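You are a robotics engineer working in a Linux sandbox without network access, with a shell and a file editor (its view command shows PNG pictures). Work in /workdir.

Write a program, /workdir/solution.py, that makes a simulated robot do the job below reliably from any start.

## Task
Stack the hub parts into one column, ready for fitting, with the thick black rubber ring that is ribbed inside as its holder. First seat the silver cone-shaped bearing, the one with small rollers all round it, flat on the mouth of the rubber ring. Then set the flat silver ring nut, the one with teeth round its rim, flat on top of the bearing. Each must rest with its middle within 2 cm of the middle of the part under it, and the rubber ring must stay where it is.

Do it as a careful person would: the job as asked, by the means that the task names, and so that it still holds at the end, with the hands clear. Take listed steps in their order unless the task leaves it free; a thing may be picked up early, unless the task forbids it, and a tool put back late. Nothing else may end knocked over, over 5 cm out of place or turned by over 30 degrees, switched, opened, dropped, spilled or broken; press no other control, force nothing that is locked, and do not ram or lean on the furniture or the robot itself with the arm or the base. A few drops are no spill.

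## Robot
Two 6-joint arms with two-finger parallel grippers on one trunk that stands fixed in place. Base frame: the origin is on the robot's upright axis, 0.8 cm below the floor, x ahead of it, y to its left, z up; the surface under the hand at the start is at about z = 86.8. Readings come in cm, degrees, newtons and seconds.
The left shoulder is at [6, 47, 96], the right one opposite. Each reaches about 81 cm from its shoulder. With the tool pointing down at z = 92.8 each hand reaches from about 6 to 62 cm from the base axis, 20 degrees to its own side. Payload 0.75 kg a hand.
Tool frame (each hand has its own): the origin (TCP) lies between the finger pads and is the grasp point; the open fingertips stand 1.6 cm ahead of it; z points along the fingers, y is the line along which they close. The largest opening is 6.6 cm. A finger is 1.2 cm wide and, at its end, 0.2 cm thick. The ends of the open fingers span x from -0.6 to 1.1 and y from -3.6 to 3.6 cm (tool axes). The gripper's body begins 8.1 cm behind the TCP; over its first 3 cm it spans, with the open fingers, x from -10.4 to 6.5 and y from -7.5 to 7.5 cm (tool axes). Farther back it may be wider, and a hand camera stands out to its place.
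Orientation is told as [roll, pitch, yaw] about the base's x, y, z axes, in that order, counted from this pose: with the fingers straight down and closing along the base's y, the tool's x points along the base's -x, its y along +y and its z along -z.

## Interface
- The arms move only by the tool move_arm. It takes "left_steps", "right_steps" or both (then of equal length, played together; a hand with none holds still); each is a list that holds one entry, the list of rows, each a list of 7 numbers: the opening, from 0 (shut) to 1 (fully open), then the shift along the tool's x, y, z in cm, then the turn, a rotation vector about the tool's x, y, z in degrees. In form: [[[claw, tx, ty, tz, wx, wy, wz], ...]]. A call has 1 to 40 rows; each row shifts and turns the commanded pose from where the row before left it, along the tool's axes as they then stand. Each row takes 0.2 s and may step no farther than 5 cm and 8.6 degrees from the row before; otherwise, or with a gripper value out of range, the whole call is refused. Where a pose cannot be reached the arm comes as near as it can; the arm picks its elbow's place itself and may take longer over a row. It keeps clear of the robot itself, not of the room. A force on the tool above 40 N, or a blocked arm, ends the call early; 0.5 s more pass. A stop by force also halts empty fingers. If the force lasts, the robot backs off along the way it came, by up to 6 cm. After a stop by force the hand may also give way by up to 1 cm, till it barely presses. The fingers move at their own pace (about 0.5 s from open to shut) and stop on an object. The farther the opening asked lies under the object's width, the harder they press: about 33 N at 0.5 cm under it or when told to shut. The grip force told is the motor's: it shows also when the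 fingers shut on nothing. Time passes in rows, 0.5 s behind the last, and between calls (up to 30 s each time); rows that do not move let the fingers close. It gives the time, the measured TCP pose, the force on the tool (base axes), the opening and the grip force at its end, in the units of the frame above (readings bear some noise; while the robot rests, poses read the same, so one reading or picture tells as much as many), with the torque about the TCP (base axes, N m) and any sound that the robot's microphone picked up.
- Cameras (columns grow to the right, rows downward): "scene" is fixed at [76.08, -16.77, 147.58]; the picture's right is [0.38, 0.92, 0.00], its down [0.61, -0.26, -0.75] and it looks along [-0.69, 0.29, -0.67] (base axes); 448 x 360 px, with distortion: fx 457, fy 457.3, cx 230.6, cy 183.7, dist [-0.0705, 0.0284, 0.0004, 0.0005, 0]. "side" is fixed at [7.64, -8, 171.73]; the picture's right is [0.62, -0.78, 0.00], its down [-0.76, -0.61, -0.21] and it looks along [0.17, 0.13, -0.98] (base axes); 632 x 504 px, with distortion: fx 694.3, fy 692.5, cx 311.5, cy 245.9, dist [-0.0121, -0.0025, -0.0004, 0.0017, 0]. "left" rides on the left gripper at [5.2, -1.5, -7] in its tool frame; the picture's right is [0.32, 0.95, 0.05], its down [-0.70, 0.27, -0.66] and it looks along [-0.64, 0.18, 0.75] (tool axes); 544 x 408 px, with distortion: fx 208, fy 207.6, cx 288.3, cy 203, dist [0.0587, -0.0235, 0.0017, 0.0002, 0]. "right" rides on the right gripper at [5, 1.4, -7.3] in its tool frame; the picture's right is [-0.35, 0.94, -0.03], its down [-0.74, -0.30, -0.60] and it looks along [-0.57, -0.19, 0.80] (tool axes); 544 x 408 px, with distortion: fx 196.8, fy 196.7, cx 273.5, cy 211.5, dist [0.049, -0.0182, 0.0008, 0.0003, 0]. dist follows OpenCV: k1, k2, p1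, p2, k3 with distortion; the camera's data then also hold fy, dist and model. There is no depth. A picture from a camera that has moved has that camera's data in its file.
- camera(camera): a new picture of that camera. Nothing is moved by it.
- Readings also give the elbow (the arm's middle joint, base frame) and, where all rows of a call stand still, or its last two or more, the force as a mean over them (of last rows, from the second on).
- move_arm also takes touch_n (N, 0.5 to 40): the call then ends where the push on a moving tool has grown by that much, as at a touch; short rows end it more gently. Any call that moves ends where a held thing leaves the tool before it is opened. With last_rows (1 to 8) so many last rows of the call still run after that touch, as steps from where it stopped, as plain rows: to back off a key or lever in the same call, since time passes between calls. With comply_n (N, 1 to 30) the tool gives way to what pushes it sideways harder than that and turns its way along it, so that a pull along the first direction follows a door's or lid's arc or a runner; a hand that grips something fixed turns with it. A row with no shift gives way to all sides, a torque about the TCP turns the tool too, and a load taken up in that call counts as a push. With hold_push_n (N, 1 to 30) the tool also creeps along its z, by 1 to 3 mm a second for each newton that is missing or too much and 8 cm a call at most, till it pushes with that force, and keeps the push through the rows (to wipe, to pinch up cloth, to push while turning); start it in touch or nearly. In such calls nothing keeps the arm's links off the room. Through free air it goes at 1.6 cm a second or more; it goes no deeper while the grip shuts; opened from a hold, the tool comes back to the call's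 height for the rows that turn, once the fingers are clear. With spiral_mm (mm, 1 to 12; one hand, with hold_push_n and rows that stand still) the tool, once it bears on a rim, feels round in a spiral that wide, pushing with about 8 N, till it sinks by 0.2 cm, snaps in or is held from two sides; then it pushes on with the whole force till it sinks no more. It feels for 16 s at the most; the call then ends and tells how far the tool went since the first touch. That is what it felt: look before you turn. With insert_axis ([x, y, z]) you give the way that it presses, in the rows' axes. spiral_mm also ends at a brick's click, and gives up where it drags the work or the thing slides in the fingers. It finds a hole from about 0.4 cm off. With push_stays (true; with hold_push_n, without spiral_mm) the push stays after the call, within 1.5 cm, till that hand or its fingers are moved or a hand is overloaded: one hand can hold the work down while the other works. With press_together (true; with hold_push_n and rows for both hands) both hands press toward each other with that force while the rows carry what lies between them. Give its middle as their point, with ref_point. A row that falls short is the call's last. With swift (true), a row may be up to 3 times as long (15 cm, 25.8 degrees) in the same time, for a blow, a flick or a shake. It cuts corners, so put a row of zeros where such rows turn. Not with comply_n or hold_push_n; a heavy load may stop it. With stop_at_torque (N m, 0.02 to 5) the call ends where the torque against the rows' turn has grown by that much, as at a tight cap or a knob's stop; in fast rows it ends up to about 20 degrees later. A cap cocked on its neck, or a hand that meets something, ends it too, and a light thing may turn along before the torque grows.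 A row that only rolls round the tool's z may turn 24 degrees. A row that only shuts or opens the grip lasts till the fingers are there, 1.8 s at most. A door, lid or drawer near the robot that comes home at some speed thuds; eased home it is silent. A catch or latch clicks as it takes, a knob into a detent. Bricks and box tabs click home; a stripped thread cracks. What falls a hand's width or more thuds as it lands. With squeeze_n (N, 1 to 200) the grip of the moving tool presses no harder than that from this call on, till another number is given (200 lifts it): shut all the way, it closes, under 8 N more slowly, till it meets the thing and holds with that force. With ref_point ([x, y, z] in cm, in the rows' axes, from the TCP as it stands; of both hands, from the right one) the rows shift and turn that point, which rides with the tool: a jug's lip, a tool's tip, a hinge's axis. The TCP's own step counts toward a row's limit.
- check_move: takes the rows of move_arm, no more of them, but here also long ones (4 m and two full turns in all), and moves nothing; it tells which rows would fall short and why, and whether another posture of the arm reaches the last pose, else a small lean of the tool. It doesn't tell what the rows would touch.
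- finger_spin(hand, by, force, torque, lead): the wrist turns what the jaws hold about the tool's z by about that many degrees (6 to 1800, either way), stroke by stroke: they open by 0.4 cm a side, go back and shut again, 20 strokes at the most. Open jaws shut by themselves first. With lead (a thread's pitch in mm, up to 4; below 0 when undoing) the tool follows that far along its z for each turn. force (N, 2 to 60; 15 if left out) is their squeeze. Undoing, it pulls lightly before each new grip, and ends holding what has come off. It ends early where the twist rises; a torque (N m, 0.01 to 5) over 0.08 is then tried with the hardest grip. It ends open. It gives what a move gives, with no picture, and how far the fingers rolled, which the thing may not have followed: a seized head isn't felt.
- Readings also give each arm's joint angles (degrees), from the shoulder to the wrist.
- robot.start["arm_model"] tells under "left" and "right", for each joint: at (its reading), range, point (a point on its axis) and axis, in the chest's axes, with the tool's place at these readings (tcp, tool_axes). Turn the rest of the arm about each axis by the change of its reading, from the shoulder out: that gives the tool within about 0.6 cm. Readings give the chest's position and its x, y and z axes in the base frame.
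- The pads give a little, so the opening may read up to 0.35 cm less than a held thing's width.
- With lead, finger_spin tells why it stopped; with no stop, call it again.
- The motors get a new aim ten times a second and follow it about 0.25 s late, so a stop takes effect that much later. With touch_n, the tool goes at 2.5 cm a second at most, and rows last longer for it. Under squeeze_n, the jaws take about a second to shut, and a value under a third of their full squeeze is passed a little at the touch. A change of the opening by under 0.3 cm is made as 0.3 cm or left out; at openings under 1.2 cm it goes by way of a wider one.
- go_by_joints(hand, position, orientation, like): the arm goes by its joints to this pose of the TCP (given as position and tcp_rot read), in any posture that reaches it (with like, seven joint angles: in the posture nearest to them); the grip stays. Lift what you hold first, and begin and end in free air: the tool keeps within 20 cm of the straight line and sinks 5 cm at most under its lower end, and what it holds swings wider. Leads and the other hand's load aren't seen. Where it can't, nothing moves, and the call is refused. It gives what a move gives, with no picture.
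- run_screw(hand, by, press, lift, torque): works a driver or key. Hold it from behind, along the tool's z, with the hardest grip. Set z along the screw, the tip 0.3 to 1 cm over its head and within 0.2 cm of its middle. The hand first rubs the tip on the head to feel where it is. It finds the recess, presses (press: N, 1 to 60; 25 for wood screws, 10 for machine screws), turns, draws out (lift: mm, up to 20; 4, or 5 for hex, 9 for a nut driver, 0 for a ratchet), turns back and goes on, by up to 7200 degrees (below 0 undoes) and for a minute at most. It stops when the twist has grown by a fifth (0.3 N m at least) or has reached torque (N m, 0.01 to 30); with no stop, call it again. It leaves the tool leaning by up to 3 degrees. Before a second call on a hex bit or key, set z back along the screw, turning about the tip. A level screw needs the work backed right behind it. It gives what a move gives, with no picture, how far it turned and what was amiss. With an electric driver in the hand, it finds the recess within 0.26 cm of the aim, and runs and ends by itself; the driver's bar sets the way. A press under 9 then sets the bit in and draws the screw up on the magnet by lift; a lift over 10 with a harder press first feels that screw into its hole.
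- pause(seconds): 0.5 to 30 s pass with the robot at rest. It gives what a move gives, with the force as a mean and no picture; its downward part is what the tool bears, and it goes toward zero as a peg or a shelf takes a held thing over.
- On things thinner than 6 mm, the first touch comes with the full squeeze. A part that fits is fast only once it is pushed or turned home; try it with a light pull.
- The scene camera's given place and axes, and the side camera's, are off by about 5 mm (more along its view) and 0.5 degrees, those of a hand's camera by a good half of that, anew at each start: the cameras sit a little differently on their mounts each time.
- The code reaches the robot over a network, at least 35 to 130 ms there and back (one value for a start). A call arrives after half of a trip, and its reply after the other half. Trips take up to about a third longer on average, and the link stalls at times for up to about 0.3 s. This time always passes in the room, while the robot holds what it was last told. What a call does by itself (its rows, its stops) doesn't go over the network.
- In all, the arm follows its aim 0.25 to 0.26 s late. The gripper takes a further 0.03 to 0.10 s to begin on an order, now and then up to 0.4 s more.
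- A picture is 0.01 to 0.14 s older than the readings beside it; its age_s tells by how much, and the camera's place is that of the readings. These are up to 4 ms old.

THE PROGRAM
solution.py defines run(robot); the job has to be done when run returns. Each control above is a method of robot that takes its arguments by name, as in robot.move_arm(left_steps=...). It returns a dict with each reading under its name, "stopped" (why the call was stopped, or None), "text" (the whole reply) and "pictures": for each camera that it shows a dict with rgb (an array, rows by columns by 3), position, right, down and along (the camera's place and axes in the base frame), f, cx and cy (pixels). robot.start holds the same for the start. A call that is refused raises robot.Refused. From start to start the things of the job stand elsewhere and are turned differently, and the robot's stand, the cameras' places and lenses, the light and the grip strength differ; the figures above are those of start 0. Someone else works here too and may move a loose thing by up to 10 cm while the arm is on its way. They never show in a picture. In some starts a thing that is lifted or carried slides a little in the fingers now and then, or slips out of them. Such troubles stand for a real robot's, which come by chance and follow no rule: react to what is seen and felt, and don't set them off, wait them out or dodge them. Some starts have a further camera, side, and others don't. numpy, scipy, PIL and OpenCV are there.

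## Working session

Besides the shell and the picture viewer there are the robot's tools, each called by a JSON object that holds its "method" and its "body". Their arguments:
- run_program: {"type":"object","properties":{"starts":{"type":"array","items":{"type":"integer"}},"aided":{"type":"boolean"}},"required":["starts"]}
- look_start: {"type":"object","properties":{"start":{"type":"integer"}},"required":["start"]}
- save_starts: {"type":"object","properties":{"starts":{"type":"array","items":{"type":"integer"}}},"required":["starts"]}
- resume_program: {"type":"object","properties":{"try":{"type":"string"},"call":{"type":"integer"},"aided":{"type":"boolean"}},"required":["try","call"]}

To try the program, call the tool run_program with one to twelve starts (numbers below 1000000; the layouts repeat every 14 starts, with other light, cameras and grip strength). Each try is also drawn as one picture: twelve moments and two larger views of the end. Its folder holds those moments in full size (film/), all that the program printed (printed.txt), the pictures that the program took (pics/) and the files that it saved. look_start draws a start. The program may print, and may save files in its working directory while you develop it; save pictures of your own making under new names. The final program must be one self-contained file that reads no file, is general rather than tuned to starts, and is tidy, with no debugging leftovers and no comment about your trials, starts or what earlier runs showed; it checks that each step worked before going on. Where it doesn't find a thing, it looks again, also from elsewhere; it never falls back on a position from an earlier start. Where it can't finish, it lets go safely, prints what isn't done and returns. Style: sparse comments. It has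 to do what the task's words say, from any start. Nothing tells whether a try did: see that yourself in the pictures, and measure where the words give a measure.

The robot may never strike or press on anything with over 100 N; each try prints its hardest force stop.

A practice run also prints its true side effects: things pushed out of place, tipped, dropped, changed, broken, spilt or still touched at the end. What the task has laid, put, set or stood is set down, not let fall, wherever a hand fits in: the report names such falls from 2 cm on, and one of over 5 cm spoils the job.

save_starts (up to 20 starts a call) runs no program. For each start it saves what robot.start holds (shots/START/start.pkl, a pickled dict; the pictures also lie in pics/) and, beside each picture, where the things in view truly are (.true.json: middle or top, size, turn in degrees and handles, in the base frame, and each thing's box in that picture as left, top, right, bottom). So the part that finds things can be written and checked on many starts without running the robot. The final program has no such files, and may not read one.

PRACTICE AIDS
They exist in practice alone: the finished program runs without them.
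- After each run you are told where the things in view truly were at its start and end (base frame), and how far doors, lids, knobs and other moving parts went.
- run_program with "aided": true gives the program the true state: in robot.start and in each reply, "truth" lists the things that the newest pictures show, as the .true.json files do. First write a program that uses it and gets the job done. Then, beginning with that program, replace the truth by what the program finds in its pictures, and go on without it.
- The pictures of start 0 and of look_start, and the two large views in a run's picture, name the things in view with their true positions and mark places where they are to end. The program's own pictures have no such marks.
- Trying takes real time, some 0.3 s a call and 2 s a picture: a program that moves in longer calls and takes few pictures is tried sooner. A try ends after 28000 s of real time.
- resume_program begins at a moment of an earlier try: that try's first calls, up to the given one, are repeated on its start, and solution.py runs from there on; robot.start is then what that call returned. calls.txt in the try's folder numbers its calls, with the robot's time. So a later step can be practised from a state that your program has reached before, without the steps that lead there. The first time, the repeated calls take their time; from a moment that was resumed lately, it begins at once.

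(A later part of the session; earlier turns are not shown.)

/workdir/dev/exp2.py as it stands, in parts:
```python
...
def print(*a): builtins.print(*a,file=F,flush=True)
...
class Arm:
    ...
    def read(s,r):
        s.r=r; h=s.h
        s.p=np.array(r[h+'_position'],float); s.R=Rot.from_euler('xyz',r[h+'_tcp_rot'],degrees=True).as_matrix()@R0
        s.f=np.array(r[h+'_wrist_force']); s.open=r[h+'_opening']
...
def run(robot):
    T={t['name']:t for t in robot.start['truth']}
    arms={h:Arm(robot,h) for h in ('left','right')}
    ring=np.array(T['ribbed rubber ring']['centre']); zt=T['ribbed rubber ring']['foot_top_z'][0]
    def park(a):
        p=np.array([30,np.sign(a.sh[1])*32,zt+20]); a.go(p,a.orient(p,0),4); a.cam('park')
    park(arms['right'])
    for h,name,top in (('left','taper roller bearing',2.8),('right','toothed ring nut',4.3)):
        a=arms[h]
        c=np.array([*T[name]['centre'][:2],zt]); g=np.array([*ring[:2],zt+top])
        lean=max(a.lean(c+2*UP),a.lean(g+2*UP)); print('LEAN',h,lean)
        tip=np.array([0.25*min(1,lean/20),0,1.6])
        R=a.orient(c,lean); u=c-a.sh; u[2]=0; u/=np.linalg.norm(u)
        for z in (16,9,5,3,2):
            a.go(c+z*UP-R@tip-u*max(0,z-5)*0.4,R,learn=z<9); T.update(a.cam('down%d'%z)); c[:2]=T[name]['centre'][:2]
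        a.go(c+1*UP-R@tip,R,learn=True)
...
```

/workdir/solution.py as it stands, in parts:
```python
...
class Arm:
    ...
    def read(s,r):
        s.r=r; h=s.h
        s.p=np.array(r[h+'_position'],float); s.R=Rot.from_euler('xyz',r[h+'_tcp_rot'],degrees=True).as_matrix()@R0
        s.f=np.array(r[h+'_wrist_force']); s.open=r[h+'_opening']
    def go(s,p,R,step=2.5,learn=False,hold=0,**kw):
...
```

```bash
cd /workdir; mkdir -p src; cat > src/a_vision.py <<'E'
"""Stack the taper bearing on the rubber ring, then the toothed ring nut on the bearing.

Lengths are in cm and angles in degrees, in the robot's base frame unless noted.
"""
from dataclasses import dataclass, field, replace

import cv2
import numpy as np
from scipy.ndimage import maximum_filter
from scipy.optimize import least_squares
from scipy.spatial.transform import Rotation

UP = np.array([0.0, 0.0, 1.0])
FLAT = np.array([1.0, 1.0, 0.0])
HALF_TURN = np.diag([-1.0, 1.0, -1.0])
TIP_Z = 1.68
# A finger's outline as the hand camera sees it (tool axes, y counted from its pad).
FINGER_EDGES = np.array([
    [[1.505, 1.245, TIP_Z - 2.5], [0.98, 0.207, TIP_Z]],
    [[0.98, 0.0, TIP_Z], [0.015, 0.0, TIP_Z]],
    [[0.015, 0.0, TIP_Z], [-0.84, 0.225, TIP_Z - 2.5]],
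])


def unit(v):
    return v / np.maximum(np.linalg.norm(v, axis=-1, keepdims=True), 1e-9)


def turn(vector):
    return Rotation.from_rotvec(vector, degrees=True).as_matrix()


def turn_vector(matrix):
    return Rotation.from_matrix(matrix).as_rotvec(degrees=True)


def angle_between(a, b):
    return np.degrees(np.arccos(np.clip(unit(a) @ unit(b), -1, 1)))


def turn_onto(a, b):
    return turn(unit(np.cross(a, b)) * angle_between(a, b))


def apart(a, b):
    return np.linalg.norm((a - b)[..., :2], axis=-1)


def spokes(count, shift=0.0):
    angles = (np.arange(count) + shift) * 2 * np.pi / count
    return np.column_stack([np.cos(angles), np.sin(angles), np.zeros(count)])


@dataclass(frozen=True)
class Shape:
    """A turned part; its corners are (radius, height) pairs, from the wide face on."""
    name: str
    outer: tuple
    bore: tuple
    radius: float
    band: tuple = ()
    repeats: tuple = ()
    teeth: int = 0

    @property
    def height(self):
        return self.outer[-1][1]


RING = Shape("rubber ring", ((3.55, 0.0), (3.55, 2.8)), ((2.0, 0.0), (2.05, 2.8)), 3.55)
BEARING = Shape("bearing", ((2.25, 0.175), (1.93, 1.335), (1.595, 1.48)), ((1.21, 0.175), (1.295, 1.48)),
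                2.27, band=(2.1, 0.7), repeats=(18, 19))
NUT = Shape("ring nut", ((2.0, 0.02), (2.04, 0.26), (1.56, 1.13)), ((1.21, 0.1), (1.29, 1.13)),
            2.2, band=(2.1, 0.1), repeats=(16,), teeth=16)


@dataclass(eq=False)
class Part:
    shape: Shape
    face: np.ndarray
    axes: np.ndarray = field(default_factory=lambda: np.eye(3))
    score: float = 0.0

    @classmethod
    def lying(cls, shape, foot, flipped=False):
        if flipped:
            return cls(shape, foot + shape.height * UP, HALF_TURN)
        return cls(shape, np.array(foot, float))

    @property
    def flipped(self):
        return self.axes[2, 2] < 0

    @property
    def upward(self):
        return -self.axes[:, 2] if self.flipped else self.axes[:, 2]

    @property
    def middle(self):
        return self.face + self.axes[:, 2] * self.shape.height / 2

    @property
    def foot(self):
        return self.middle - self.upward * self.shape.height / 2

    @property
    def top(self):
        return self.middle + self.upward * self.shape.height / 2

    def moved(self, shift, rotation=np.eye(3)):
        return replace(self, face=rotation @ self.face + shift, axes=rotation @ self.axes)

    def blocks(self, points, rays, margin):
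        """Tell for each ray from its point whether it meets the part, grown by the margin."""
        start, way = (points - self.face) @ self.axes, rays @ self.axes
        radii, heights = np.transpose(self.shape.outer)
        levels = np.linspace(0, self.shape.height, 9)
        along = (levels - start[:, 2:]) / np.where(abs(way[:, 2:]) < 1e-6, 1e-6, way[:, 2:])
        off_axis = np.linalg.norm(start[:, None, :2] + along[..., None] * way[:, None, :2], axis=2)
        ahead = along > -1e-6
        past_bore = ahead & (off_axis > self.shape.bore[1][0] - margin)
        within = ahead & (off_axis < np.interp(levels, heights, radii) + margin)
        return past_bore.any(1) & within.any(1)

    def outline(self, eye, count):
        """Give the edge points in sight, the way to their bright side, and which lie against the background."""
        shape, local_eye = self.shape, (eye - self.face) @ self.axes
        steps = np.diff(shape.outer, axis=0)
        faces = np.vstack([[0, -1], unit(steps[:, ::-1] * [1, -1]), [0, 1]])
        edges = []

        def circle(radius, height, ways):
            points = radius * ways + height * UP
            rays = unit(local_eye - points)
            return points, np.column_stack([(rays * ways).sum(1), rays[:, 2]])

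        for i, corner in enumerate(shape.outer):
            is_top = i == len(shape.outer) - 1
            ways = spokes(shape.teeth, 0.5) if shape.teeth and not is_top else spokes(count)
            points, sight = circle(*corner, ways)
            below, above = sight @ faces[i], sight @ faces[i + 1]
            if is_top and local_eye[2] > 0 and shape is not RING:
                edges.append((points, -ways, False, below > 0.15))
            else:
                edges.append((points, ways, True, (below > 0) != (above > 0)))
        for i, corner in enumerate(shape.bore):
            ways = spokes(count)
            points, sight = circle(*corner, ways)
            if (i == 0) == (local_eye[2] > 0):
                edges.append((points, -ways, True, sight[:, 0] < -0.03))
            elif shape is not RING:
                edges.append((points, ways, False, sight[:, 0] < -0.08))
        if shape.teeth:
            ways = spokes(shape.teeth)
            points, sight = circle(shape.radius, 0.0, ways)
            points[:, 2] = shape.outer[1][1] * (sight[:, 0] * sight[:, 1] < 0)
            edges.append((points, ways, True, np.ones(shape.teeth, bool)))

        points = np.vstack([e[0][e[3]] for e in edges]) @ self.axes.T + self.face
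        bright = np.vstack([e[1][e[3]] for e in edges]) @ self.axes.T
        contour = np.concatenate([np.full(e[3].sum(), e[2]) for e in edges])
        seen = ~self.blocks(points, eye - points, -0.03)
        return points[seen], bright[seen], contour[seen]


class View:
    """An undistorted grey picture with its camera's place."""

    def __init__(self, picture):
        self.eye = np.array(picture["position"], float)
        u, _, v = np.linalg.svd([picture["right"], picture["down"], picture["along"]])
        self.axes = (u @ v).T
        self.focus = np.array([picture["f"], picture.get("fy", picture["f"])])
        self.centre = np.array([picture["cx"], picture["cy"]])
        lens = np.array([[self.focus[0], 0, self.centre[0]], [0, self.focus[1], self.centre[1]], [0, 0, 1]])
        grey = np.asarray(picture["rgb"], np.float32).mean(2)
        maps = cv2.initUndistortRectifyMap(lens, np.array(picture.get("dist", np.zeros(5)), float), None, lens,
                                           grey.shape[::-1], cv2.CV_32FC1)
        grey = cv2.remap(grey, *maps, cv2.INTER_CUBIC, borderMode=cv2.BORDER_REPLICATE)
        self.grey = np.maximum(cv2.GaussianBlur(grey, (0, 0), 0.6), 0) + 5
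        self.clear = cv2.remap(np.ones(grey.shape, np.uint8), *maps, cv2.INTER_NEAREST)

    def project(self, points):
        local = (points - self.eye) @ self.axes
        return local[..., :2] / np.maximum(local[..., 2:], 0.1) * self.focus + self.centre

    def scale(self, point):
        return self.focus[0] / max((point - self.eye) @ self.axes[:, 2], 3.0)

    def read(self, pixels):
        return cv2.remap(self.grey, pixels.astype(np.float32), None, cv2.INTER_LINEAR,
                         borderMode=cv2.BORDER_REPLICATE)

    def shows(self, pixels):
        return cv2.remap(self.clear, pixels.astype(np.float32), None, cv2.INTER_NEAREST) > 0

    def edges(self, points, tangents, bright, reach, signed=True):
        """Seek edges across the given ones; give their pixels, normals, offsets and strengths."""
        pixels = self.project(points)
        normals = unit(self.project(points + 0.01 * tangents) - pixels)[:, ::-1] * [-1, 1]
        normals *= np.sign(((self.project(points + 0.01 * bright) - pixels) * normals).sum(1, keepdims=True))
        across = np.arange(-np.ceil(reach) - 1, np.ceil(reach) + 1.01, 0.5)
        profile = self.read(pixels[:, None] + across[:, None] * normals[:, None])
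        slope, across = profile[:, 2:] - profile[:, :-2], across[1:-1]
        slope = np.where(np.reshape(signed, (-1, 1)), slope, abs(slope))
        best = 1 + np.argmax((slope * np.exp(-0.5 * (across / reach) ** 2))[:, 1:-1], axis=1)
        before, peak, after = (slope[np.arange(len(best)), best + k] for k in (-1, 0, 1))
        bend = np.minimum(before - 2 * peak + after, -1e-6)
        offsets = across[best] + np.clip(0.25 * (before - after) / bend, -0.5, 0.5)
        return pixels + offsets[:, None] * normals, normals, offsets, peak / profile.max(1)


def visible_outline(view, part, others, count):
    """Give the part's edge points that no other part hides, and for which of them the bright side is sure."""
    points, bright, contour = part.outline(view.eye, count)
    seen, sure = np.ones(len(points), bool), np.ones(len(points), bool)
    rays = unit(view.eye - points)
    for other in others:
        if other.middle[2] > part.middle[2] - 0.5:
            seen &= ~other.blocks(points, rays, 0.25)
        sure &= ~(contour & other.blocks(points, -rays, 0.1))
    return points[seen], bright[seen], contour[seen], sure[seen]


def contrast(view, part, shifts, others=(), width=0.25, count=24):
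    """Rate how well the picture matches the part's outline at each of the shifts."""
    points, bright, contour, sure = visible_outline(view, part, others, count)
    if len(points) < 8:
        return np.zeros(len(shifts))
    step = bright * np.where(contour, width, min(width, 0.15))[:, None]
    light, dark = (view.project(points + side * step + shifts[:, None]) for side in (1, -1))
    match = np.tanh(np.log(view.read(light) / view.read(dark)) / (0.7 if part.shape is RING else 0.2))
    weights = view.shows(light) * view.shows(dark) * np.where(contour | (width < 0.2), 1.0, 0.3)
    total = (np.where(sure, match, 0.7 * abs(match)) * weights).sum(1)
    return total / np.maximum(weights.sum(1), 0.7 * contour.sum() + 1)


def grid(*spans):
    return np.stack(np.meshgrid(*spans, indexing="ij"), axis=-1)


def search(view, part, span, others=()):
    """Shift the part level, within the span, to where it matches best."""
    for reach, step, width in ((span, 0.2, 0.25), (min(span, 0.4), 0.07, 0.12)):
        side = np.arange(-reach, reach + 1e-6, step)
        shifts = grid(side, side, [0.0]).reshape(-1, 3)
        part = part.moved(shifts[np.argmax(contrast(view, part, shifts, others, width, 36))])
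    return part


def ripple(view, part, repeats):
    """Give the complex depth of the pattern that repeats so often round the part's near side."""
    ways = spokes(240)
    radius, height = part.shape.band
    points = (radius * ways + height * UP) @ part.axes.T + part.face
    pixels = view.project(points)[None]
    facing = (ways @ part.axes.T * unit(view.eye - points)).sum(1)
    weights = np.clip(facing + 0.3, 0, 0.4) * view.shows(pixels)[0] + 1e-9
    shade = np.log(view.read(pixels)[0])
    shade -= np.mean([np.roll(shade, k) for k in range(-7, 8)], axis=0)
    return 2 * np.average(shade * (ways[:, 0] + 1j * ways[:, 1]) ** repeats, weights=weights)


def fit(view, part, others=(), rise=1.0, tilt=0.01):
    """Fit the part to the picture's edges; rise and tilt tell how far its height and lie are in doubt."""
    first, scale = part, view.scale(part.middle)
    for width in (0.25, 0.18, 0.12, 0.1, 0.08, 0.15):
        if part.shape.teeth:
            phase = np.angle(-ripple(view, part, part.shape.teeth), deg=True) / part.shape.teeth
            part = replace(part, axes=part.axes @ turn(phase * UP))
        points, bright, _, sure = visible_outline(view, part, others, 48)
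        seen = view.shows(view.project(points)[None])[0] if len(points) else np.zeros(0, bool)
        if seen.sum() < 14:
            return replace(first, score=0.0)
        points, bright = points[seen], bright[seen]
        pixels, normals, offsets, strengths = view.edges(
            points, np.cross(part.upward, bright), bright, max(1.2, width * scale), sure[seen])
        if width == 0.15:
            hits = (abs(offsets) < max(0.6, 0.07 * scale)) * np.clip(strengths / 0.05, 0, 1)
            return replace(part, score=hits.sum() / max(len(hits), 0.6 * len(seen)))
        weights = np.clip(strengths / 0.1, 0, 1) / 0.3

        def misfit(x):
            rotation = turn([x[3], x[4], 0])
            shifted = (points - part.face) @ rotation.T + part.face + x[:3]
            gaps = ((view.project(shifted) - pixels) * normals).sum(1) * weights
            leaning = np.degrees(rotation @ part.upward - first.upward)[:2] / tilt
            return np.r_[gaps / (1 + gaps ** 2 / 4) ** 0.3, leaning, (part.face[2] + x[2] - first.face[2]) / rise]

        x = least_squares(misfit, np.zeros(5), method="lm", max_nfev=60).x
        part = replace(part, face=part.face + x[:3], axes=turn([x[3], x[4], 0]) @ part.axes)


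def scan(view, shape, level, flipped=False, limit=6):
    """Give the likeliest places of such a part on the bench, best first."""
    step, tile = 0.4, 15
    places = grid(np.arange(16, 76, step), np.arange(-54, 54, step), [level])[:, :, 0]
    scores = np.zeros(places.shape[:2])
    for i in range(0, scores.shape[0], tile):
        for j in range(0, scores.shape[1], tile):
            block = places[i:i + tile, j:j + tile]
            if view.shows(view.project(block)).any():
                middle = block.mean((0, 1))
                rating = contrast(view, Part.lying(shape, middle, flipped), block.reshape(-1, 3) - middle, width=0.3)
                scores[i:i + tile, j:j + tile] = rating.reshape(block.shape[:2])
    peaks = (scores == maximum_filter(scores, 9)) & (scores > 0.3)
    order = np.argsort(-scores[peaks])[:limit]
    return [replace(Part.lying(shape, place, flipped), score=score)
            for place, score in zip(places[peaks][order], scores[peaks][order])]


E
cat > dev/tscan.py <<'E'
import sys,pickle,json,time,os; os.environ['OMP_NUM_THREADS']='1'; os.environ['OPENBLAS_NUM_THREADS']='1'; sys.path.insert(0,'src')
from a_vision import *
from multiprocessing import Pool
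N={'ribbed rubber ring':RING,'taper roller bearing':BEARING,'toothed ring nut':NUT}
def one(i):
    s=pickle.load(open(f'shots/{i}/start.pkl','rb')); out=[]
    T={N[t['name']]:np.array(t['centre']) for t in json.load(open(f'shots/{i}/pics/000_scene.true.json'))['things'] if t['name'] in N}
    for cam in ('scene','side'):
        if cam not in s['pictures']: continue
        v=View(s['pictures'][cam])
        for sh in T:
            for rank,p in enumerate(scan(v,sh,86.3)):
                q=fit(v,search(v,p,.4),rise=.05)
                c=contrast(v,q,np.zeros((1,3)))[0]
                lab=[k.name for k in T if apart(T[k],q.middle)<3.5]
                out.append((i,cam,sh.name,rank,lab[0] if lab else '-',p.score,c,q.score,v.scale(q.middle),q.middle,apart(T[sh],q.middle)))
    return out
if __name__=='__main__':
    t=time.time(); R=sum(Pool(2).map(one,range(40)),[]); print(time.time()-t); pickle.dump(R,open('dev/scan.pkl','wb'))
    np.set_printoptions(precision=2,suppress=True,linewidth=170)
    for cam in ('scene','side'):
      for sh in N.values():
        for lab in [k.name for k in N.values()]+['-']:
            X=[r for r in R if r[1]==cam and r[2]==sh.name and r[4]==lab]
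            if lab!='-': X=[max((r for r in X if r[0]==i),key=lambda r:r[5]) for i in {r[0] for r in X}]
            if X: print(cam,sh.name,'on',lab,len(X),*[np.percentile([r[k] for r in X],[0,10,50,90,100]) for k in (5,7)], np.percentile([r[10] for r in X],[50,100]) if lab==sh.name else '')
E
python3 dev/tscan.py
```

```text
41.2693350315094
scene rubber ring on rubber ring 40 [0.64 0.7  0.79 0.85 0.89] [0.54 0.58 0.73 0.84 0.97] [0.68 2.36]
scene rubber ring on bearing 1 [0.32 0.32 0.32 0.32 0.32] [0.31 0.31 0.31 0.31 0.31] 
scene rubber ring on - 95 [0.3  0.3  0.33 0.4  0.46] [0.1  0.2  0.25 0.4  0.53] 
scene bearing on rubber ring 14 [0.32 0.36 0.45 0.52 0.56] [0.18 0.22 0.27 0.29 0.32] 
scene bearing on bearing 40 [0.53 0.66 0.75 0.84 0.87] [0.6  0.73 0.81 0.93 0.97] [0.77 2.46]
scene bearing on ring nut 39 [0.42 0.49 0.6  0.7  0.83] [0.34 0.44 0.51 0.69 0.82] 
scene bearing on - 145 [0.31 0.36 0.45 0.52 0.69] [0.14 0.18 0.26 0.34 0.48] 
scene ring nut on rubber ring 8 [0.38 0.39 0.45 0.47 0.49] [0.23 0.26 0.31 0.33 0.33] 
scene ring nut on bearing 40 [0.55 0.64 0.77 0.87 0.91] [0.54 0.62 0.7  0.75 0.79] 
scene ring nut on ring nut 40 [0.54 0.62 0.74 0.83 0.86] [0.4  0.46 0.72 0.84 0.9 ] [0.72 3.05]
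scene ring nut on - 152 [0.35 0.42 0.5  0.59 0.83] [0.13 0.22 0.31 0.41 0.63] 
side rubber ring on rubber ring 40 [0.56 0.66 0.74 0.8  0.82] [0.41 0.48 0.68 0.8  0.85] [0.58 1.12]
side rubber ring on bearing 2 [0.33 0.33 0.36 0.39 0.4 ] [0.27 0.28 0.29 0.31 0.31] 
side rubber ring on ring nut 1 [0.31 0.31 0.31 0.31 0.31] [0.25 0.25 0.25 0.25 0.25] 
side rubber ring on - 158 [0.3  0.31 0.35 0.43 0.53] [0.12 0.19 0.26 0.33 0.42] 
side bearing on bearing 38 [0.43 0.47 0.63 0.79 0.85] [0.59 0.79 0.91 0.96 0.97] [0.6  1.17]
side bearing on ring nut 39 [0.4  0.49 0.64 0.73 0.8 ] [0.22 0.57 0.75 0.82 0.83] 
side bearing on - 162 [0.36 0.4  0.45 0.52 0.66] [0.08 0.18 0.24 0.33 0.42] 
side ring nut on bearing 31 [0.38 0.44 0.56 0.74 0.82] [0.26 0.52 0.62 0.71 0.74] 
side ring nut on ring nut 33 [0.42 0.46 0.61 0.78 0.87] [0.59 0.73 0.83 0.93 0.96] [0.62 1.18]
side ring nut on - 176 [0.37 0.43 0.5  0.6  0.78] [0.12 0.19 0.26 0.35 0.49] 
```

```bash
cd /workdir; python3 - <<'E'
s=open('src/a_vision.py').read()
a=s.index('def scan(')
s=s[:a]+'''def bare_share(view, centres, radii):
    """Give the share of the circles round each centre that looks like bare, light bench."""
    offsets = np.vstack([radius * spokes(36) for radius in radii])
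    pixels = view.project(centres[:, None] + offsets)
    shade = view.read(pixels)
    bench = np.maximum(np.percentile(shade, 75, axis=1, keepdims=True), 0.6 * np.percentile(view.grey, 92))
    return ((shade > 0.78 * bench) & view.shows(pixels)).mean(1)


def scan(view, shape, level, flipped=False):
    """Give the likeliest places of such a part on the bench, each fitted and scored."""
    step, tile = 0.4, 15
    places = grid(np.arange(16, 70, step), np.arange(-54, 54, step), [level])[:, :, 0]
    scores = np.zeros(places.shape[:2])
    for i in range(0, scores.shape[0], tile):
        for j in range(0, scores.shape[1], tile):
            block = places[i:i + tile, j:j + tile]
            if view.shows(view.project(block)).any():
                middle = block.mean((0, 1))
                rating = contrast(view, Part.lying(shape, middle, flipped), block.reshape(-1, 3) - middle, width=0.3)
                scores[i:i + tile, j:j + tile] = rating.reshape(block.shape[:2])
    peaks = (scores == maximum_filter(scores, 9)) & (scores > 0.3)
    if not peaks.any():
        return []
    places = places[peaks]
    order = np.argsort(-scores[peaks] - bare_share(view, places, [shape.radius + shape.height]))
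    return [fit(view, search(view, Part.lying(shape, place, flipped), 0.4)) for place in places[order[:5]]]


def marks(view, part):
    """Give how plainly the rollers or teeth that tell this kind of part show."""
    return np.linalg.norm([ripple(view, part, repeats) for repeats in part.shape.repeats])


def finger_edges(opening):
    edges = FINGER_EDGES + [0, opening / 2, 0]
    return np.array([edges, edges * [1, -1, 1]])


def camera_error(view, opening):
    """Find from the fingers how far a hand camera, given in tool axes, sits off its place; also rate the match."""
    ends = finger_edges(opening).reshape(-1, 2, 3)
    spans = ends[:, 1] - ends[:, 0]
    points = (ends[:, :1] + np.linspace(0.15, 0.85, 8)[:, None] * spans[:, None]).reshape(-1, 3)
    tangents = np.repeat(unit(spans), 8, axis=0)
    bright = unit(np.cross(points - view.eye, tangents)) * np.sign(points[:, 1:2])
    side = np.arange(-0.6, 0.61, 0.12)
    shifts = grid(side, side, side).reshape(-1, 1, 3)
    light, dark = (view.read(view.project(points + gap * bright + shifts)) for gap in (0.12, -0.12))
    shift = shifts[np.argmax(np.tanh(np.log(light / dark)).mean(1) - 0.05 * (shifts ** 2).sum((1, 2))), 0]
    for reach in (4, 2, 1.5):
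        pixels, normals, offsets, strengths = view.edges(points + shift, tangents, bright, reach)
        strong = strengths > 0.15
        shift = least_squares(lambda x: np.r_[((view.project(points + x) - pixels) * normals).sum(1) * strong, x],
                              shift, loss="cauchy", f_scale=0.5).x
    return -shift, np.mean(strong & (abs(offsets) < 0.7))


'''
open('src/a_vision.py','w').write(s)
E
cat > src/b_arm.py <<'E'
class Setback(Exception):
    """A step did not work out; the job is taken up again from what is then seen."""


class Arm:
    """One arm, driven so that the play of its joints and the true tilt of its hand are made up for."""

    # How far each joint's command leads it when it turns down and up; refined as the arm moves.
    PLAY = np.array([[-0.2, 0.2], [-1.7, 0.4], [-0.9, 0.15], [-0.2, 0.2], [-0.3, 0.3], [-0.25, 0.25]])
    LEAST_TURN = np.array([0.1, 0.3, 0.15, 0.2, 0.2, 0.3])
    WIDEST = 6.6
    SQUEEZE = 20

    def __init__(self, robot, name):
        self.robot, self.name = robot, name
        start = robot.start
        model = start["arm_model"][name]
        chest, chest_axes = np.array(start["chest position"]), np.array(start["chest axes"])
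        moving = [i for i, (low, high) in enumerate(model["range"]) if high > low]
        self.joints = self.zero = np.array(model["at"])[moving]
        self.pivots = np.array(model["point"])[moving] @ chest_axes + chest
        self.hinges = unit(np.array(model["axis"])[moving] @ chest_axes)
        self.zero_tcp = np.array(model["tcp"]) @ chest_axes + chest
        self.zero_axes = turn(turn_vector((np.array(model["tool_axes"]) @ chest_axes).T))
        self.shoulder, elbow, wrist = self.pivots[[1, 2, 4]]
        self.length = np.linalg.norm(elbow - self.shoulder) + np.linalg.norm(wrist - elbow)
        self.hand_length = np.linalg.norm(self.zero_tcp - wrist)
        self.play, self.heading = self.PLAY.copy(), np.zeros(6)
        self.skew, self.eye_error, self.eye_match = np.zeros(3), np.zeros(3), 0.6
        self.claw, self.holding, self.parked = 1.0, False, False
        self.read(start)
        self.command = self.forward(self.joints + self.play.mean(1))[:2]

    def read(self, reply):
        self.position = np.array(reply[self.name + "_position"], float)
        told = Rotation.from_euler("xyz", reply[self.name + "_tcp_rot"], degrees=True)
        self.told_axes = told.as_matrix() @ HALF_TURN
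        self.opening = reply[self.name + "_opening"]
        self.push = reply[self.name + "_wrist_force"][2]
        self.joints = self.inverse(self.position, self.told_axes, self.joints)

    def forward(self, joints):
        rotation, shift, hinges, pivots = np.eye(3), np.zeros(3), [], []
        for hinge, pivot, step in zip(self.hinges, self.pivots, turn(self.hinges * (joints - self.zero)[:, None])):
            hinges.append(rotation @ hinge)
            pivots.append(rotation @ pivot + shift)
            rotation, shift = rotation @ step, shift + rotation @ (pivot - step @ pivot)
        position = rotation @ self.zero_tcp + shift
        jacobian = np.hstack([np.radians(np.cross(hinges, position - pivots)), hinges]).T
        return position, rotation @ self.zero_axes, jacobian

    def inverse(self, position, axes, joints):
        for _ in range(30):
            at, at_axes, jacobian = self.forward(joints)
            miss = np.r_[position - at, turn_vector(axes @ at_axes.T)]
            if abs(miss).max() < 1e-3:
                break
            step = np.linalg.solve(jacobian.T @ jacobian + 1e-5 * np.eye(6), jacobian.T @ miss)
            joints = joints + step / max(1.0, abs(step).max() / 10)
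        return joints

    def bearing_to(self, point):
        way = point - self.shoulder
        return np.degrees(np.arctan2(way[1], way[0]))

    def tilt_error(self, position):
        return turn(turn(self.bearing_to(position) * UP) @ self.skew)

    @property
    def axes(self):
        return self.tilt_error(self.position) @ self.told_axes

    @property
    def tips(self):
        return self.position + self.grip_offset(self.axes)

    @staticmethod
    def grip_offset(axes):
        """Give the way from the TCP to where the middle of a part belongs, level with the fingers' lowest corner."""
        lean = -np.degrees(np.arcsin(axes[2, 0]))
        offset = axes @ [0.5 + 0.35 * np.clip(lean / 25, -1, 1), 0, TIP_Z]
        offset[2] = (FINGER_EDGES[1] @ axes[2]).min()
        return offset

    def attitude(self, point, lean, swivel=0.0):
        return turn((self.bearing_to(point) + swivel) * UP) @ turn([0, -lean, 0]) @ HALF_TURN

    def wrist_way(self, point, axes):
        return point - self.grip_offset(axes) - self.hand_length * axes[:, 2] - self.shoulder

    def lean_for(self, point, swivel=0.0):
        """Give the least outward lean that keeps the elbow well bent; a straight arm reads friction as force."""
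        for lean in range(42):
            stretch = np.linalg.norm(self.wrist_way(point + 2.5 * UP, self.attitude(point, lean, swivel)))
            if stretch < self.length * np.interp(lean, [10, 30], [0.915, 0.945]):
                return lean
        return 90

    def within_reach(self, point, axes):
        way = self.wrist_way(point, axes)
        excess = np.linalg.norm(way[:2]) - np.sqrt(max((0.945 * self.length) ** 2 - way[2] ** 2, 0))
        return point - unit(way * FLAT) * max(excess, 0)

    def level_by(self, part, share):
        """Refine the hand's tilt from a part that lies flat; give the part as it is then seen."""
        before = self.tilt_error(self.position)
        mend = turn(share * turn_vector(turn_onto(part.upward, UP)))
        self.skew = turn(-self.bearing_to(self.position) * UP) @ turn_vector(mend @ before)
        return part.moved(self.position - mend @ self.position, mend)

    def look(self, picture=None):
        view = View(picture or self.robot.camera(camera=self.name)["pictures"][self.name])
        view.eye, view.axes = (view.eye - self.position) @ self.told_axes, self.told_axes.T @ view.axes
        if self.eye_match < 0.95 and self.opening > self.WIDEST - 0.1:
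            error, match = camera_error(view, self.opening)
            note('eye', self.name, error, round(match, 2))  # DBG
            if match > self.eye_match:
                self.eye_error, self.eye_match = error, match
        view.eye = view.eye + self.eye_error
        for edges in finger_edges(self.opening):
            corners = view.project(edges.reshape(-1, 3))
            corners[[0, -1]] += 600 * unit(corners[[0, -1]] - corners[[1, -2]])
            wedge = [np.round(corners).astype(np.int32)]
            cv2.fillPoly(view.clear, wedge, 0)
            cv2.polylines(view.clear, wedge, True, 0, 7)
        view.eye, view.axes = self.position + self.axes @ view.eye, self.axes @ view.axes
        return view

    def send(self, poses):
        rows = []
        for position, axes in poses:
            at, at_axes = self.command
            spin = turn_vector(at_axes.T @ axes)
            count = int(max(np.linalg.norm(position - at) / 4.8, np.linalg.norm(spin) / 8.3)) + 1
            for k in range(count):
                shift = (position - at) @ (at_axes @ turn(spin * k / count))
                rows.append([float(x) for x in (self.claw, *shift / count, *spin / count)])
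            self.command = position, axes
        self.parked = False
        for first in range(0, len(rows), 40):
            reply = self.robot.move_arm(**{self.name + "_steps": [rows[first:first + 40]]}, squeeze_n=self.SQUEEZE)
            self.read(reply)
            lost = self.holding and self.opening < 2.5
            self.holding &= not lost
            if reply["stopped"]:
                self.command, self.heading = (self.position, self.told_axes), np.zeros(6)
            if lost or reply["stopped"]:
                raise Setback("the part left the fingers" if lost else reply["stopped"])

    def lead(self):
        return self.play.mean(1) + self.heading * np.diff(self.play)[:, 0] / 2

    def go(self, tips, axes, pace=2.0, free=True):
        """Take the fingertips straight to a point; in free air, learn the joints' play from where they end."""
        start, spin = self.position, turn_vector(axes @ self.axes.T)
        shift = self.within_reach(tips, axes) - self.grip_offset(axes) - start
        count = int(max(np.linalg.norm(shift) / pace, np.linalg.norm(spin) / 6)) + 1
        before = goal = rest = self.joints
        poses = []
        for share in np.arange(1, count + 1) / count:
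            position = start + share * shift
            goal = self.inverse(position, self.tilt_error(position).T @ turn(share * spin) @ self.axes, goal)
            if free:
                self.heading = np.where(abs(goal - rest) > self.LEAST_TURN, np.sign(goal - rest), self.heading)
            rest = np.where((goal - rest) * self.heading > 0, goal, rest)
            poses.append(self.forward(goal + self.lead())[:2])
        self.send(poses + poses[-1:])
        if free:
            far = abs(goal - before) > 6
            own_side = self.heading[:, None] == [-1, 1]
            self.play += 0.7 * ((goal - self.joints) * (rest == goal))[:, None] * np.maximum(own_side, 0.7 * far[:, None])
        note(' go', self.name[0], self.tips, 'err', (self.position - start - shift) @ turn(self.bearing_to(start) * UP), 'dq', goal - self.joints, ''.join('-0+'[int(h) + 1] for h in self.heading), self.push, self.opening)  # DBG

    def grip(self, width):
        self.claw = width / self.WIDEST
        self.send([self.command] * 3)

    def touch_down(self, tips, axes, depth):
        """Sink in small steps till the hand stalls, at most the depth past the point, and take the push off."""
        height, least_lag, free_push = self.tips[2], 0.0, self.push
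        touched = False
        while not touched and height > tips[2] - depth:
            before, height = self.tips[2], height - 0.16
            self.go(np.r_[tips[:2], height], axes, free=False)
            lag = self.tips[2] - height
            least_lag = min(least_lag, lag)
            if before - self.tips[2] > 0.07:
                least_lag, free_push = max(least_lag, lag - 0.1), self.push
            else:
                touched = lag - least_lag > (0.2 if self.push > free_push + 2.5 else 0.42)
        self.heading = np.zeros(6)
        self.send([self.forward(self.joints + self.lead())[:2]])
        return touched

    def rise(self, height):
        if self.tips[2] < height - 0.3:
            self.go(np.r_[self.tips[:2], height], self.axes, pace=1.2)


E
cat > src/c_job.py <<'E'
class Job:
    FIRST_LEVEL = 86.3
    EASY_LEAN = 16
    SURE = 0.6

    def __init__(self, robot):
        self.robot = robot
        self.arms = [Arm(robot, "left"), Arm(robot, "right")]
        self.fixed = [name for name in robot.start["pictures"] if name not in ("left", "right")]
        self.level = self.FIRST_LEVEL
        self.views = []
        self.stack = []
        self.misses = 0

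    def travel(self, arm, point, axes):
        for other in self.arms:
            if other is not arm:
                self.park(other)
        arm.rise(min(point[2], self.level + 9))
        arm.go(point, axes, pace=3.5)

    def park(self, arm):
        if not arm.parked:
            point = np.array([arm.shoulder[0] + 27, 0.78 * arm.shoulder[1], self.level + 19])
            arm.rise(self.level + 9)
            arm.go(point, arm.attitude(point, 0), pace=3.5)
            arm.parked = True

    def hover(self, arm, point, axes, height=8.0):
        self.travel(arm, point + height * (UP + 0.4 * axes[:, 0] * FLAT), axes)
        return arm.look()

    def nearest_arm(self, point):
        return min(self.arms, key=lambda arm: (arm.lean_for(point), arm.parked, apart(point, arm.shoulder)))

    def photograph(self):
        self.views = [View(self.robot.camera(camera=name)["pictures"][name]) for name in self.fixed]
        self.views += [arm.look() for arm in self.arms]

    def outlooks(self):
        """Renew the pictures step by step: as things stand, with the hands aside, then from over the bench."""
        yield
        self.photograph()
        yield
        for arm in self.arms:
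            self.park(arm)
        self.photograph()
        yield
        for ahead, aside in ((36, 10), (48, 22), (28, 22)):
            for arm in self.arms:
                point = np.array([ahead, aside * np.sign(arm.shoulder[1]), self.level + 17])
                self.travel(arm, point, arm.attitude(point, 20))
                self.views = [arm.look()]
                yield

    def leads(self, shape):
        """Give the places where the pictures suggest such a part, best first."""
        sightings = [part for view in self.views for flipped in {False, shape is not RING}
                     for part in scan(view, shape, self.level, flipped) if part.score > 0.42]
        support = [sum(other.score ** 4 for other in sightings if apart(part.middle, other.middle) < 3.5)
                   + part.score for part in sightings]
        note('leads', shape.name, *[(sightings[i].foot.round(1).tolist(), round(float(sightings[i].score), 2)) for i in np.argsort(support)[::-1]])  # DBG
        return [sightings[i].foot for i in np.argsort(support)[::-1]]

    def recognise(self, view, shape, spot, span=3.5, others=()):
        """Give the part near the spot if a close picture shows that it is of this kind."""
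        kinds = [(RING, False)] if shape is RING else [(s, f) for s in (BEARING, NUT) for f in (False, True)]
        rated = []
        for kind, flipped in kinds:
            part = fit(view, search(view, Part.lying(kind, spot, flipped), span, others), others, tilt=3.0)
            rated.append((part.score + min(marks(view, part), 0.15), part))
            note('  rec', kind.name, flipped, part, round(marks(view, part), 3))  # DBG
        part = max(rated, key=lambda entry: entry[0])[1]
        if shape is RING:
            plain = contrast(view, part, np.zeros((1, 3)), others)[0] > 0.45 and part.score > 0.45
        else:
            plain = marks(view, part) > 0.025 and part.score > self.SURE
        return part if plain and part.shape is shape else None

    def find(self, shape):
        """Go over the likely places till a hand's camera shows the part on the bench."""
        tried = [part.middle for part in self.stack[:1]]
        for _ in self.outlooks():
            spots = [spot for spot in self.leads(shape) if self.nearest_arm(spot).lean_for(spot) < 90]
            for _ in range(2):
                spots = [spot for spot in spots if all(apart(spot, old) > 3 for old in tried)]
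                if not spots:
                    break
                spot = np.r_[spots[0][:2], self.level]
                tried.append(spot)
                arm = self.nearest_arm(spot)
                part = self.recognise(self.hover(arm, spot, arm.attitude(spot, arm.lean_for(spot))), shape, spot)
                if part:
                    part = arm.level_by(part, 1.0) if angle_between(part.upward, UP) < 9 else part
                    self.level = part.foot[2]
                    return part
        raise Setback(f"the {shape.name} is nowhere to be seen")

    def clearance(self, point, axes):
        """Give the room between the stack and the open hand with its fingertips at the point."""
        hand = [[x, side * (3.5 + 0.42 * back), TIP_Z - back] for side in (1, -1)
                for back in np.arange(6.0) for x in (1.0 + 0.2 * back, -0.35 * back)]
        hand += [[7.0, y, -5.5] for y in (-3.0, 0.0, 3.0)]
        hand = np.array(hand) @ axes.T + point - Arm.grip_offset(axes)
        return min(np.maximum(apart(hand, part.middle) - part.shape.radius, hand[:, 2] - part.top[2]).min()
                   for part in self.stack)

    def approach(self, arm, part, lean):
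        """Choose the lean and the swivel with which the hand takes the part."""
        liked = (0, 0, 30, -30, 60, -60)[self.misses % 6]
        options = []
        for swivel in range(-90, 91, 10):
            needed = max(lean, arm.lean_for(part.foot, swivel))
            axes = arm.attitude(part.foot, needed, swivel)
            cramped = max(0.0, 1.0 - self.clearance(part.foot, axes))
            askew = max(0.0, abs(angle_between(axes[:, 1], part.upward) - 90) - 4)
            options.append((needed + 40 * cramped + 3 * askew + 0.2 * abs(swivel - liked), needed, swivel))
        return min(options)[1:]

    def follow(self, arm, part, others=(), **doubt):
        view = arm.look()
        found = max((fit(view, guess, others, **doubt) for guess in (part, search(view, part, 1.6, others))),
                    key=lambda fitted: fitted.score)
        note('follow', found)  # DBG
        if found.score < self.SURE:
            raise Setback(f"the {part.shape.name} is no longer where it was")
        return found

    def pick(self, arm, part, lean):
        """Grip the part by its rim and lift it off; give it in tool axes."""
        lean, swivel = self.approach(arm, part, lean)
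        note('PICK', arm.name, part, lean, swivel)  # DBG
        if lean == 90:
            raise Setback(f"the {part.shape.name} is out of reach")
        axes = arm.attitude(part.foot, lean, swivel)
        flat = angle_between(part.upward, UP) < 9
        if apart(arm.tips, part.foot) > 8 or angle_between(arm.axes[:, 0], axes[:, 0]) > 15:
            part = search(self.hover(arm, part.foot, axes), part, 3.0, self.stack)
        heights = (5.0, 3.0, 1.6)
        for _ in range(3):
            for height in heights:
                arm.go(part.foot + height * UP, axes)
                part = self.follow(arm, part, self.stack, tilt=3.0)
                if flat:
                    part = arm.level_by(part, 0.7)
            arm.go(part.foot + 0.7 * UP, axes)
            arm.touch_down(part.foot, axes, 0.6)
            part = self.follow(arm, part, self.stack, tilt=3.0)
            along, across, _ = abs(((part.foot - arm.tips) * FLAT) @ axes)
            note('touched', ((part.foot - arm.tips) * FLAT) @ axes, round(arm.tips[2] - part.foot[2], 2), 'skew', arm.skew)  # DBG
            if arm.tips[2] > part.foot[2] + 0.6:
                raise Setback(f"the fingers do not get down beside the {part.shape.name}")
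            if along < 0.22 and across < 0.5:
                break
            heights = (2.2, 1.4)
        arm.grip(0.0)
        note('gripped', arm.opening)  # DBG
        if abs(arm.opening - 2 * part.shape.radius) > 0.7:
            raise Setback(f"the fingers missed the {part.shape.name}")
        arm.holding = True
        held = part.moved(-arm.axes.T @ arm.position, arm.axes.T)
        held = held.moved([0, -held.middle[1], 0])
        arm.rise(arm.tips[2] + 1.5)
        return self.in_hand(arm, arm.look(), held)

    def in_hand(self, arm, view, held):
        """See how the part now sits between the fingers; give it in tool axes."""
        part = held.moved(arm.position, arm.axes)
        guesses = (part, search(view, part, 1.0, self.stack))
        seen = max((fit(view, guess, self.stack, rise=0.1, tilt=3.0) for guess in guesses), key=lambda p: p.score)
        note('in hand', seen, 'tool', (seen.foot - arm.position) @ arm.axes, np.degrees(seen.upward @ arm.axes)[:2])  # DBG
        return seen.moved(-arm.axes.T @ arm.position, arm.axes.T) if seen.score > 0.5 else held

    def carry(self, arm, goal, lean):
        """Carry the part low over the bench, and higher near the stack, to above the goal."""
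        start, ring = arm.tips, self.stack[0].middle
        low, high = self.level + 2.8, self.stack[-1].top[2] + 1.8
        path = np.linspace(start, goal, 40)
        near = np.flatnonzero(apart(path, ring) < 8.5)
        legs = [(goal, high if len(near) else low)]
        if len(near) and apart(path[near[0]], start) > 2:
            legs.insert(0, (path[near[0] - 1], low))
        for point, height in legs:
            arm.rise(height)
            arm.go(np.r_[point[:2], height], arm.attitude(point, lean))

    def track_stack(self, view, others, span):
        """Shift the stack to where the picture shows the ring."""
        ring = self.stack[0]
        guesses = (ring, search(view, ring, span, others))
        seen = max((fit(view, guess, others + [part.moved(guess.face - ring.face) for part in self.stack[1:]], rise=0.3)
                    for guess in guesses), key=lambda part: part.score)
        note('ring', seen)  # DBG
        if seen.score > 0.45:
            self.stack = [part.moved(seen.face - ring.face) for part in self.stack]
        return seen.score > 0.45

    def set_down(self, arm, held, spot=None):
        """Set the part on the stack, or on the bench at the spot, and let go."""
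        goal = self.stack[-1].top if spot is None else spot
        level_lean = np.degrees(np.arctan2(*-held.moved(0, arm.axes).upward @ arm.axes[:, [0, 2]]))
        lean = np.clip(level_lean, min(arm.lean_for(goal), 40) - 4, 42)
        note('SET', goal, lean, level_lean)  # DBG
        self.carry(arm, goal, lean)
        axes = arm.attitude(goal, lean)
        height = 1.8
        for _ in range(7):
            if spot is None:
                view = arm.look()
                held = self.in_hand(arm, view, held)
                if not self.track_stack(view, [held.moved(arm.position, arm.axes)], 2.4):
                    raise Setback("the rubber ring is no longer where it was")
                goal = self.stack[-1].top
            part = held.moved(-arm.grip_offset(axes), axes)
            droop = part.shape.radius * np.linalg.norm(part.upward[:2]) - part.foot[2]
            tips = goal - part.foot * FLAT + max(droop, 0) * UP
            if apart(arm.tips, tips) < 0.35:
                if height < 1.5:
                    break
                height = 1.2
            arm.go(tips + height * UP, axes)
        arm.go(tips + 0.6 * UP, axes)
        if not arm.touch_down(tips, axes, 1.2):
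            raise Setback(f"nothing bears the {held.shape.name}")
        note('set at', arm.tips - tips)  # DBG
        self.let_go(arm)

    def let_go(self, arm):
        arm.holding = False
        arm.grip(min(arm.opening + 1.6, arm.WIDEST))
        arm.rise(arm.tips[2] + 2.5)
        arm.grip(arm.WIDEST)

    def free_spot(self, arm, lean, near):
        """Choose a bare place on the bench that this arm reaches and that suits the arm for the stack."""
        spots = grid(np.arange(24, 52, 2.0), np.arange(-30, 31, 2.0), [self.level]).reshape(-1, 3)
        bare = np.max([bare_share(view, spots, [1, 2, 3, 4, 5]) for view in self.views], axis=0) > 0.99
        spots = spots[bare & (apart(spots, self.stack[0].middle) > 10.5)]
        if not len(spots):
            raise Setback("no bare place on the bench is seen")
        stacker = self.nearest_arm(self.stack[-1].top)
        return min(spots, key=lambda spot: 10 * max(arm.lean_for(spot) - lean, 0) + stacker.lean_for(spot)
                   + 0.3 * apart(spot, near))

    def bring(self, part):
        """Take the part to the stack, or first to a better place on the bench; tell whether it went on the stack."""
        top = self.stack[-1].top
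        leans = {arm: max(arm.lean_for(part.foot), arm.lean_for(top)) for arm in self.arms}
        arm = min(self.arms, key=lambda a: (leans[a], a.parked))
        direct = leans[arm] <= max(self.EASY_LEAN, self.nearest_arm(top).lean_for(top) + 3)
        if not direct:
            arm = self.nearest_arm(part.foot)
        lean = leans[arm] if direct else max(arm.lean_for(part.foot), 8)
        held = self.pick(arm, part, lean)
        direct = direct and angle_between(held.moved(0, arm.axes).upward, UP) < 10
        self.set_down(arm, held, None if direct else self.free_spot(arm, lean, part.foot))
        return direct

    def inspect_stack(self):
        """Look at the stack from above and keep the parts that sit well; give the first that does not."""
        ring = self.stack[0]
        arm = self.nearest_arm(ring.top)
        view = self.hover(arm, ring.top + UP, arm.attitude(ring.top, arm.lean_for(ring.top)), 7.0)
        if not self.track_stack(view, [], 3.0):
            self.stack = []
            raise Setback("the rubber ring is no longer where it was")
        self.stack = self.stack[:1]
        ring = self.stack[0]
        nut = self.recognise(view, NUT, ring.top + BEARING.height * UP, 2.0, [ring, Part.lying(BEARING, ring.top)])
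        if nut:
            others = [ring, nut]
            bearing = fit(view, search(view, Part.lying(BEARING, ring.top), 1.0, others), others, rise=0.1, tilt=1.0)
        else:
            bearing = self.recognise(view, BEARING, ring.top, 2.0, [ring])
        for part in (bearing, nut):
            note('INSPECT', part, part and part.foot - self.stack[-1].top)  # DBG
            if not part or apart(part.foot, self.stack[-1].top) > 1.0 or angle_between(part.upward, UP) > 7:
                return part
            self.stack.append(part)

    def step(self):
        if not self.stack:
            self.stack = [self.find(RING)]
        shape = (BEARING, NUT)[len(self.stack) - 1]
        if self.bring(self.find(shape)):
            self.inspect_stack()
        self.photograph()

    def recover(self):
        for arm in self.arms:
            if arm.holding:
                arm.touch_down(np.r_[arm.tips[:2], self.level], arm.axes, 1.0)
            if arm.opening < 0.4:
                arm.rise(arm.tips[2] + 3)
            if arm.claw < 1:
                self.let_go(arm)
            self.park(arm)
        self.photograph()

    def work(self):
        pictures = self.robot.start["pictures"]
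        self.views = [View(pictures[name]) for name in self.fixed] + [arm.look(pictures[arm.name]) for arm in self.arms]
        for _ in range(8):
            try:
                self.step()
            except Setback as setback:
                print("Setback:", setback)
                note('SETBACK', setback)  # DBG
                self.misses += 1
                self.recover()
                if self.stack:
                    self.inspect_stack()
            if len(self.stack) == 3:
                break
        for arm in self.arms:
            self.park(arm)


def run(robot):
    Job(robot).work()
E
cat > src/z_debug.py <<'E'


import pickle as _pickle, traceback as _tb
np.set_printoptions(precision=2, suppress=True, linewidth=200)
_F = open('out.txt', 'w')
_NAMES = {'ribbed rubber ring': RING, 'taper roller bearing': BEARING, 'toothed ring nut': NUT}
_T, _N = {}, [0]


def _fmt(x):
    if isinstance(x, Part):
        s = f'<{x.shape.name} {x.foot} tilt {np.degrees(x.upward[:2]).round(1)} sc {x.score:.2f}'
        if x.shape in _T:
            s += f' d {(x.middle - _T[x.shape]["centre"]).round(2)} t{_T[x.shape]["tilt"]}'
        return s + '>'
    return str(x)


def note(*a):
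    print(_N[0], ' '.join(' '.join(map(_fmt, a)).split()).replace('[ ', '['), file=_F, flush=True)


class _Spy:
    def __init__(s, r):
        s.r, s.start, s.Refused = r, r.start, r.Refused

    def __getattr__(s, n):
        def call(**k):
            q = getattr(s.r, n)(**k)
            _N[0] += 1
            if n == 'camera':
                _T.update({_NAMES[t['name']]: t for t in q.get('truth', []) if t['name'] in _NAMES})
            else:
                f = max(np.linalg.norm(q[h + '_wrist_force']) for h in ('left', 'right'))
                extra = [l for l in q['text'].split('\n') if 'sound' in l or 'heard' in l]
                if f > 30 or q['stopped'] or extra:
                    note('!!', round(f, 1), q['stopped'], extra)
            return q
        return call


_run = run


def run(robot):
    try:
        _run(_Spy(robot))
    except Exception:
        note(_tb.format_exc())
        raise
E
cat > build.sh <<'E'
#!/bin/bash
# build.sh dev [extra] | final
cd /workdir
if [ "$1" = final ]; then cat src/a_vision.py src/b_arm.py src/c_job.py | grep -v '# DBG$' > solution.py
else cat src/a_vision.py src/b_arm.py src/c_job.py src/z_debug.py $2 > solution.py; fi
cat src/a_vision.py src/b_arm.py src/c_job.py | grep -v '# DBG$' > dev/sol.py
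python3 -m py_compile solution.py && wc -l solution.py
E
chmod +x build.sh; ./build.sh dev; cat > dev/teye.py <<'E'
import sys,pickle; sys.path.insert(0,'dev')
from sol import *
np.set_printoptions(precision=2,suppress=True,linewidth=170)
class R: pass
E=[]
for i in range(40):
    r=R(); r.start=pickle.load(open(f'shots/{i}/start.pkl','rb'))
    for h in ('left','right'):
        a=Arm(r,h); a.eye_match=0; a.look(r.start['pictures'][h]); E.append([*a.eye_error,a.eye_match,*(a.command[0]-a.position),*turn_vector(a.command[1]@HALF_TURN)])
E=np.array(E); print(E.mean(0),E.std(0),abs(E).max(0),np.sort(E[:,3])[:20],sep='\n')
M,ch,L=pickle.load(open('runs/006_start2/log.pkl','rb')); r.start=pickle.load(open('shots/2/start.pkl','rb')); a=Arm(r,'left')
for dz in (0.3,0.6,0.9):
    q=a.joints; Q=[];C=[]
    for l in L: q=a.inverse(l[2],l[3],q); Q.append(q); C.append(a.inverse(l[0]+dz*UP,l[1],q))
    Q=np.array(Q); lag=np.array(C)-Q; dq=np.diff(Q,axis=0,prepend=Q[:1])
    for seg in (slice(1,50),slice(65,100)): print(dz,np.array([[np.median(lag[seg,j][dq[seg,j]*sg>.2]) for sg in (-1,1)] for j in (1,2,4)]).ravel())
E
python3 dev/teye.py
```

```text
920 solution.py
[ 0.01  0.05 -0.03  0.95 -0.   -0.    0.67 -0.01 -0.17  0.02]
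[0.24 0.18 0.31 0.08 0.03 0.04 0.05 0.24 0.18 0.08]
[0.74 0.45 0.9  1.   0.13 0.1  0.78 0.84 0.84 0.2 ]
[0.65 0.65 0.69 0.75 0.79 0.83 0.83 0.85 0.85 0.85 0.85 0.85 0.88 0.9  0.9  0.9  0.9  0.92 0.92 0.94]
0.3 [-1.75  0.51 -0.9   0.22 -0.38  0.23]
0.3 [-2.51  0.21 -1.04  0.16 -0.47  0.29]
0.6 [-1.84  0.45 -1.42 -0.27  0.19  0.79]
0.6 [-2.55  0.38 -1.82 -0.37  0.09  0.92]
0.9 [-1.92  0.38 -1.93 -0.76  0.75  1.36]
0.9 [-2.58  0.51 -2.67 -0.93  0.65  1.57]
```

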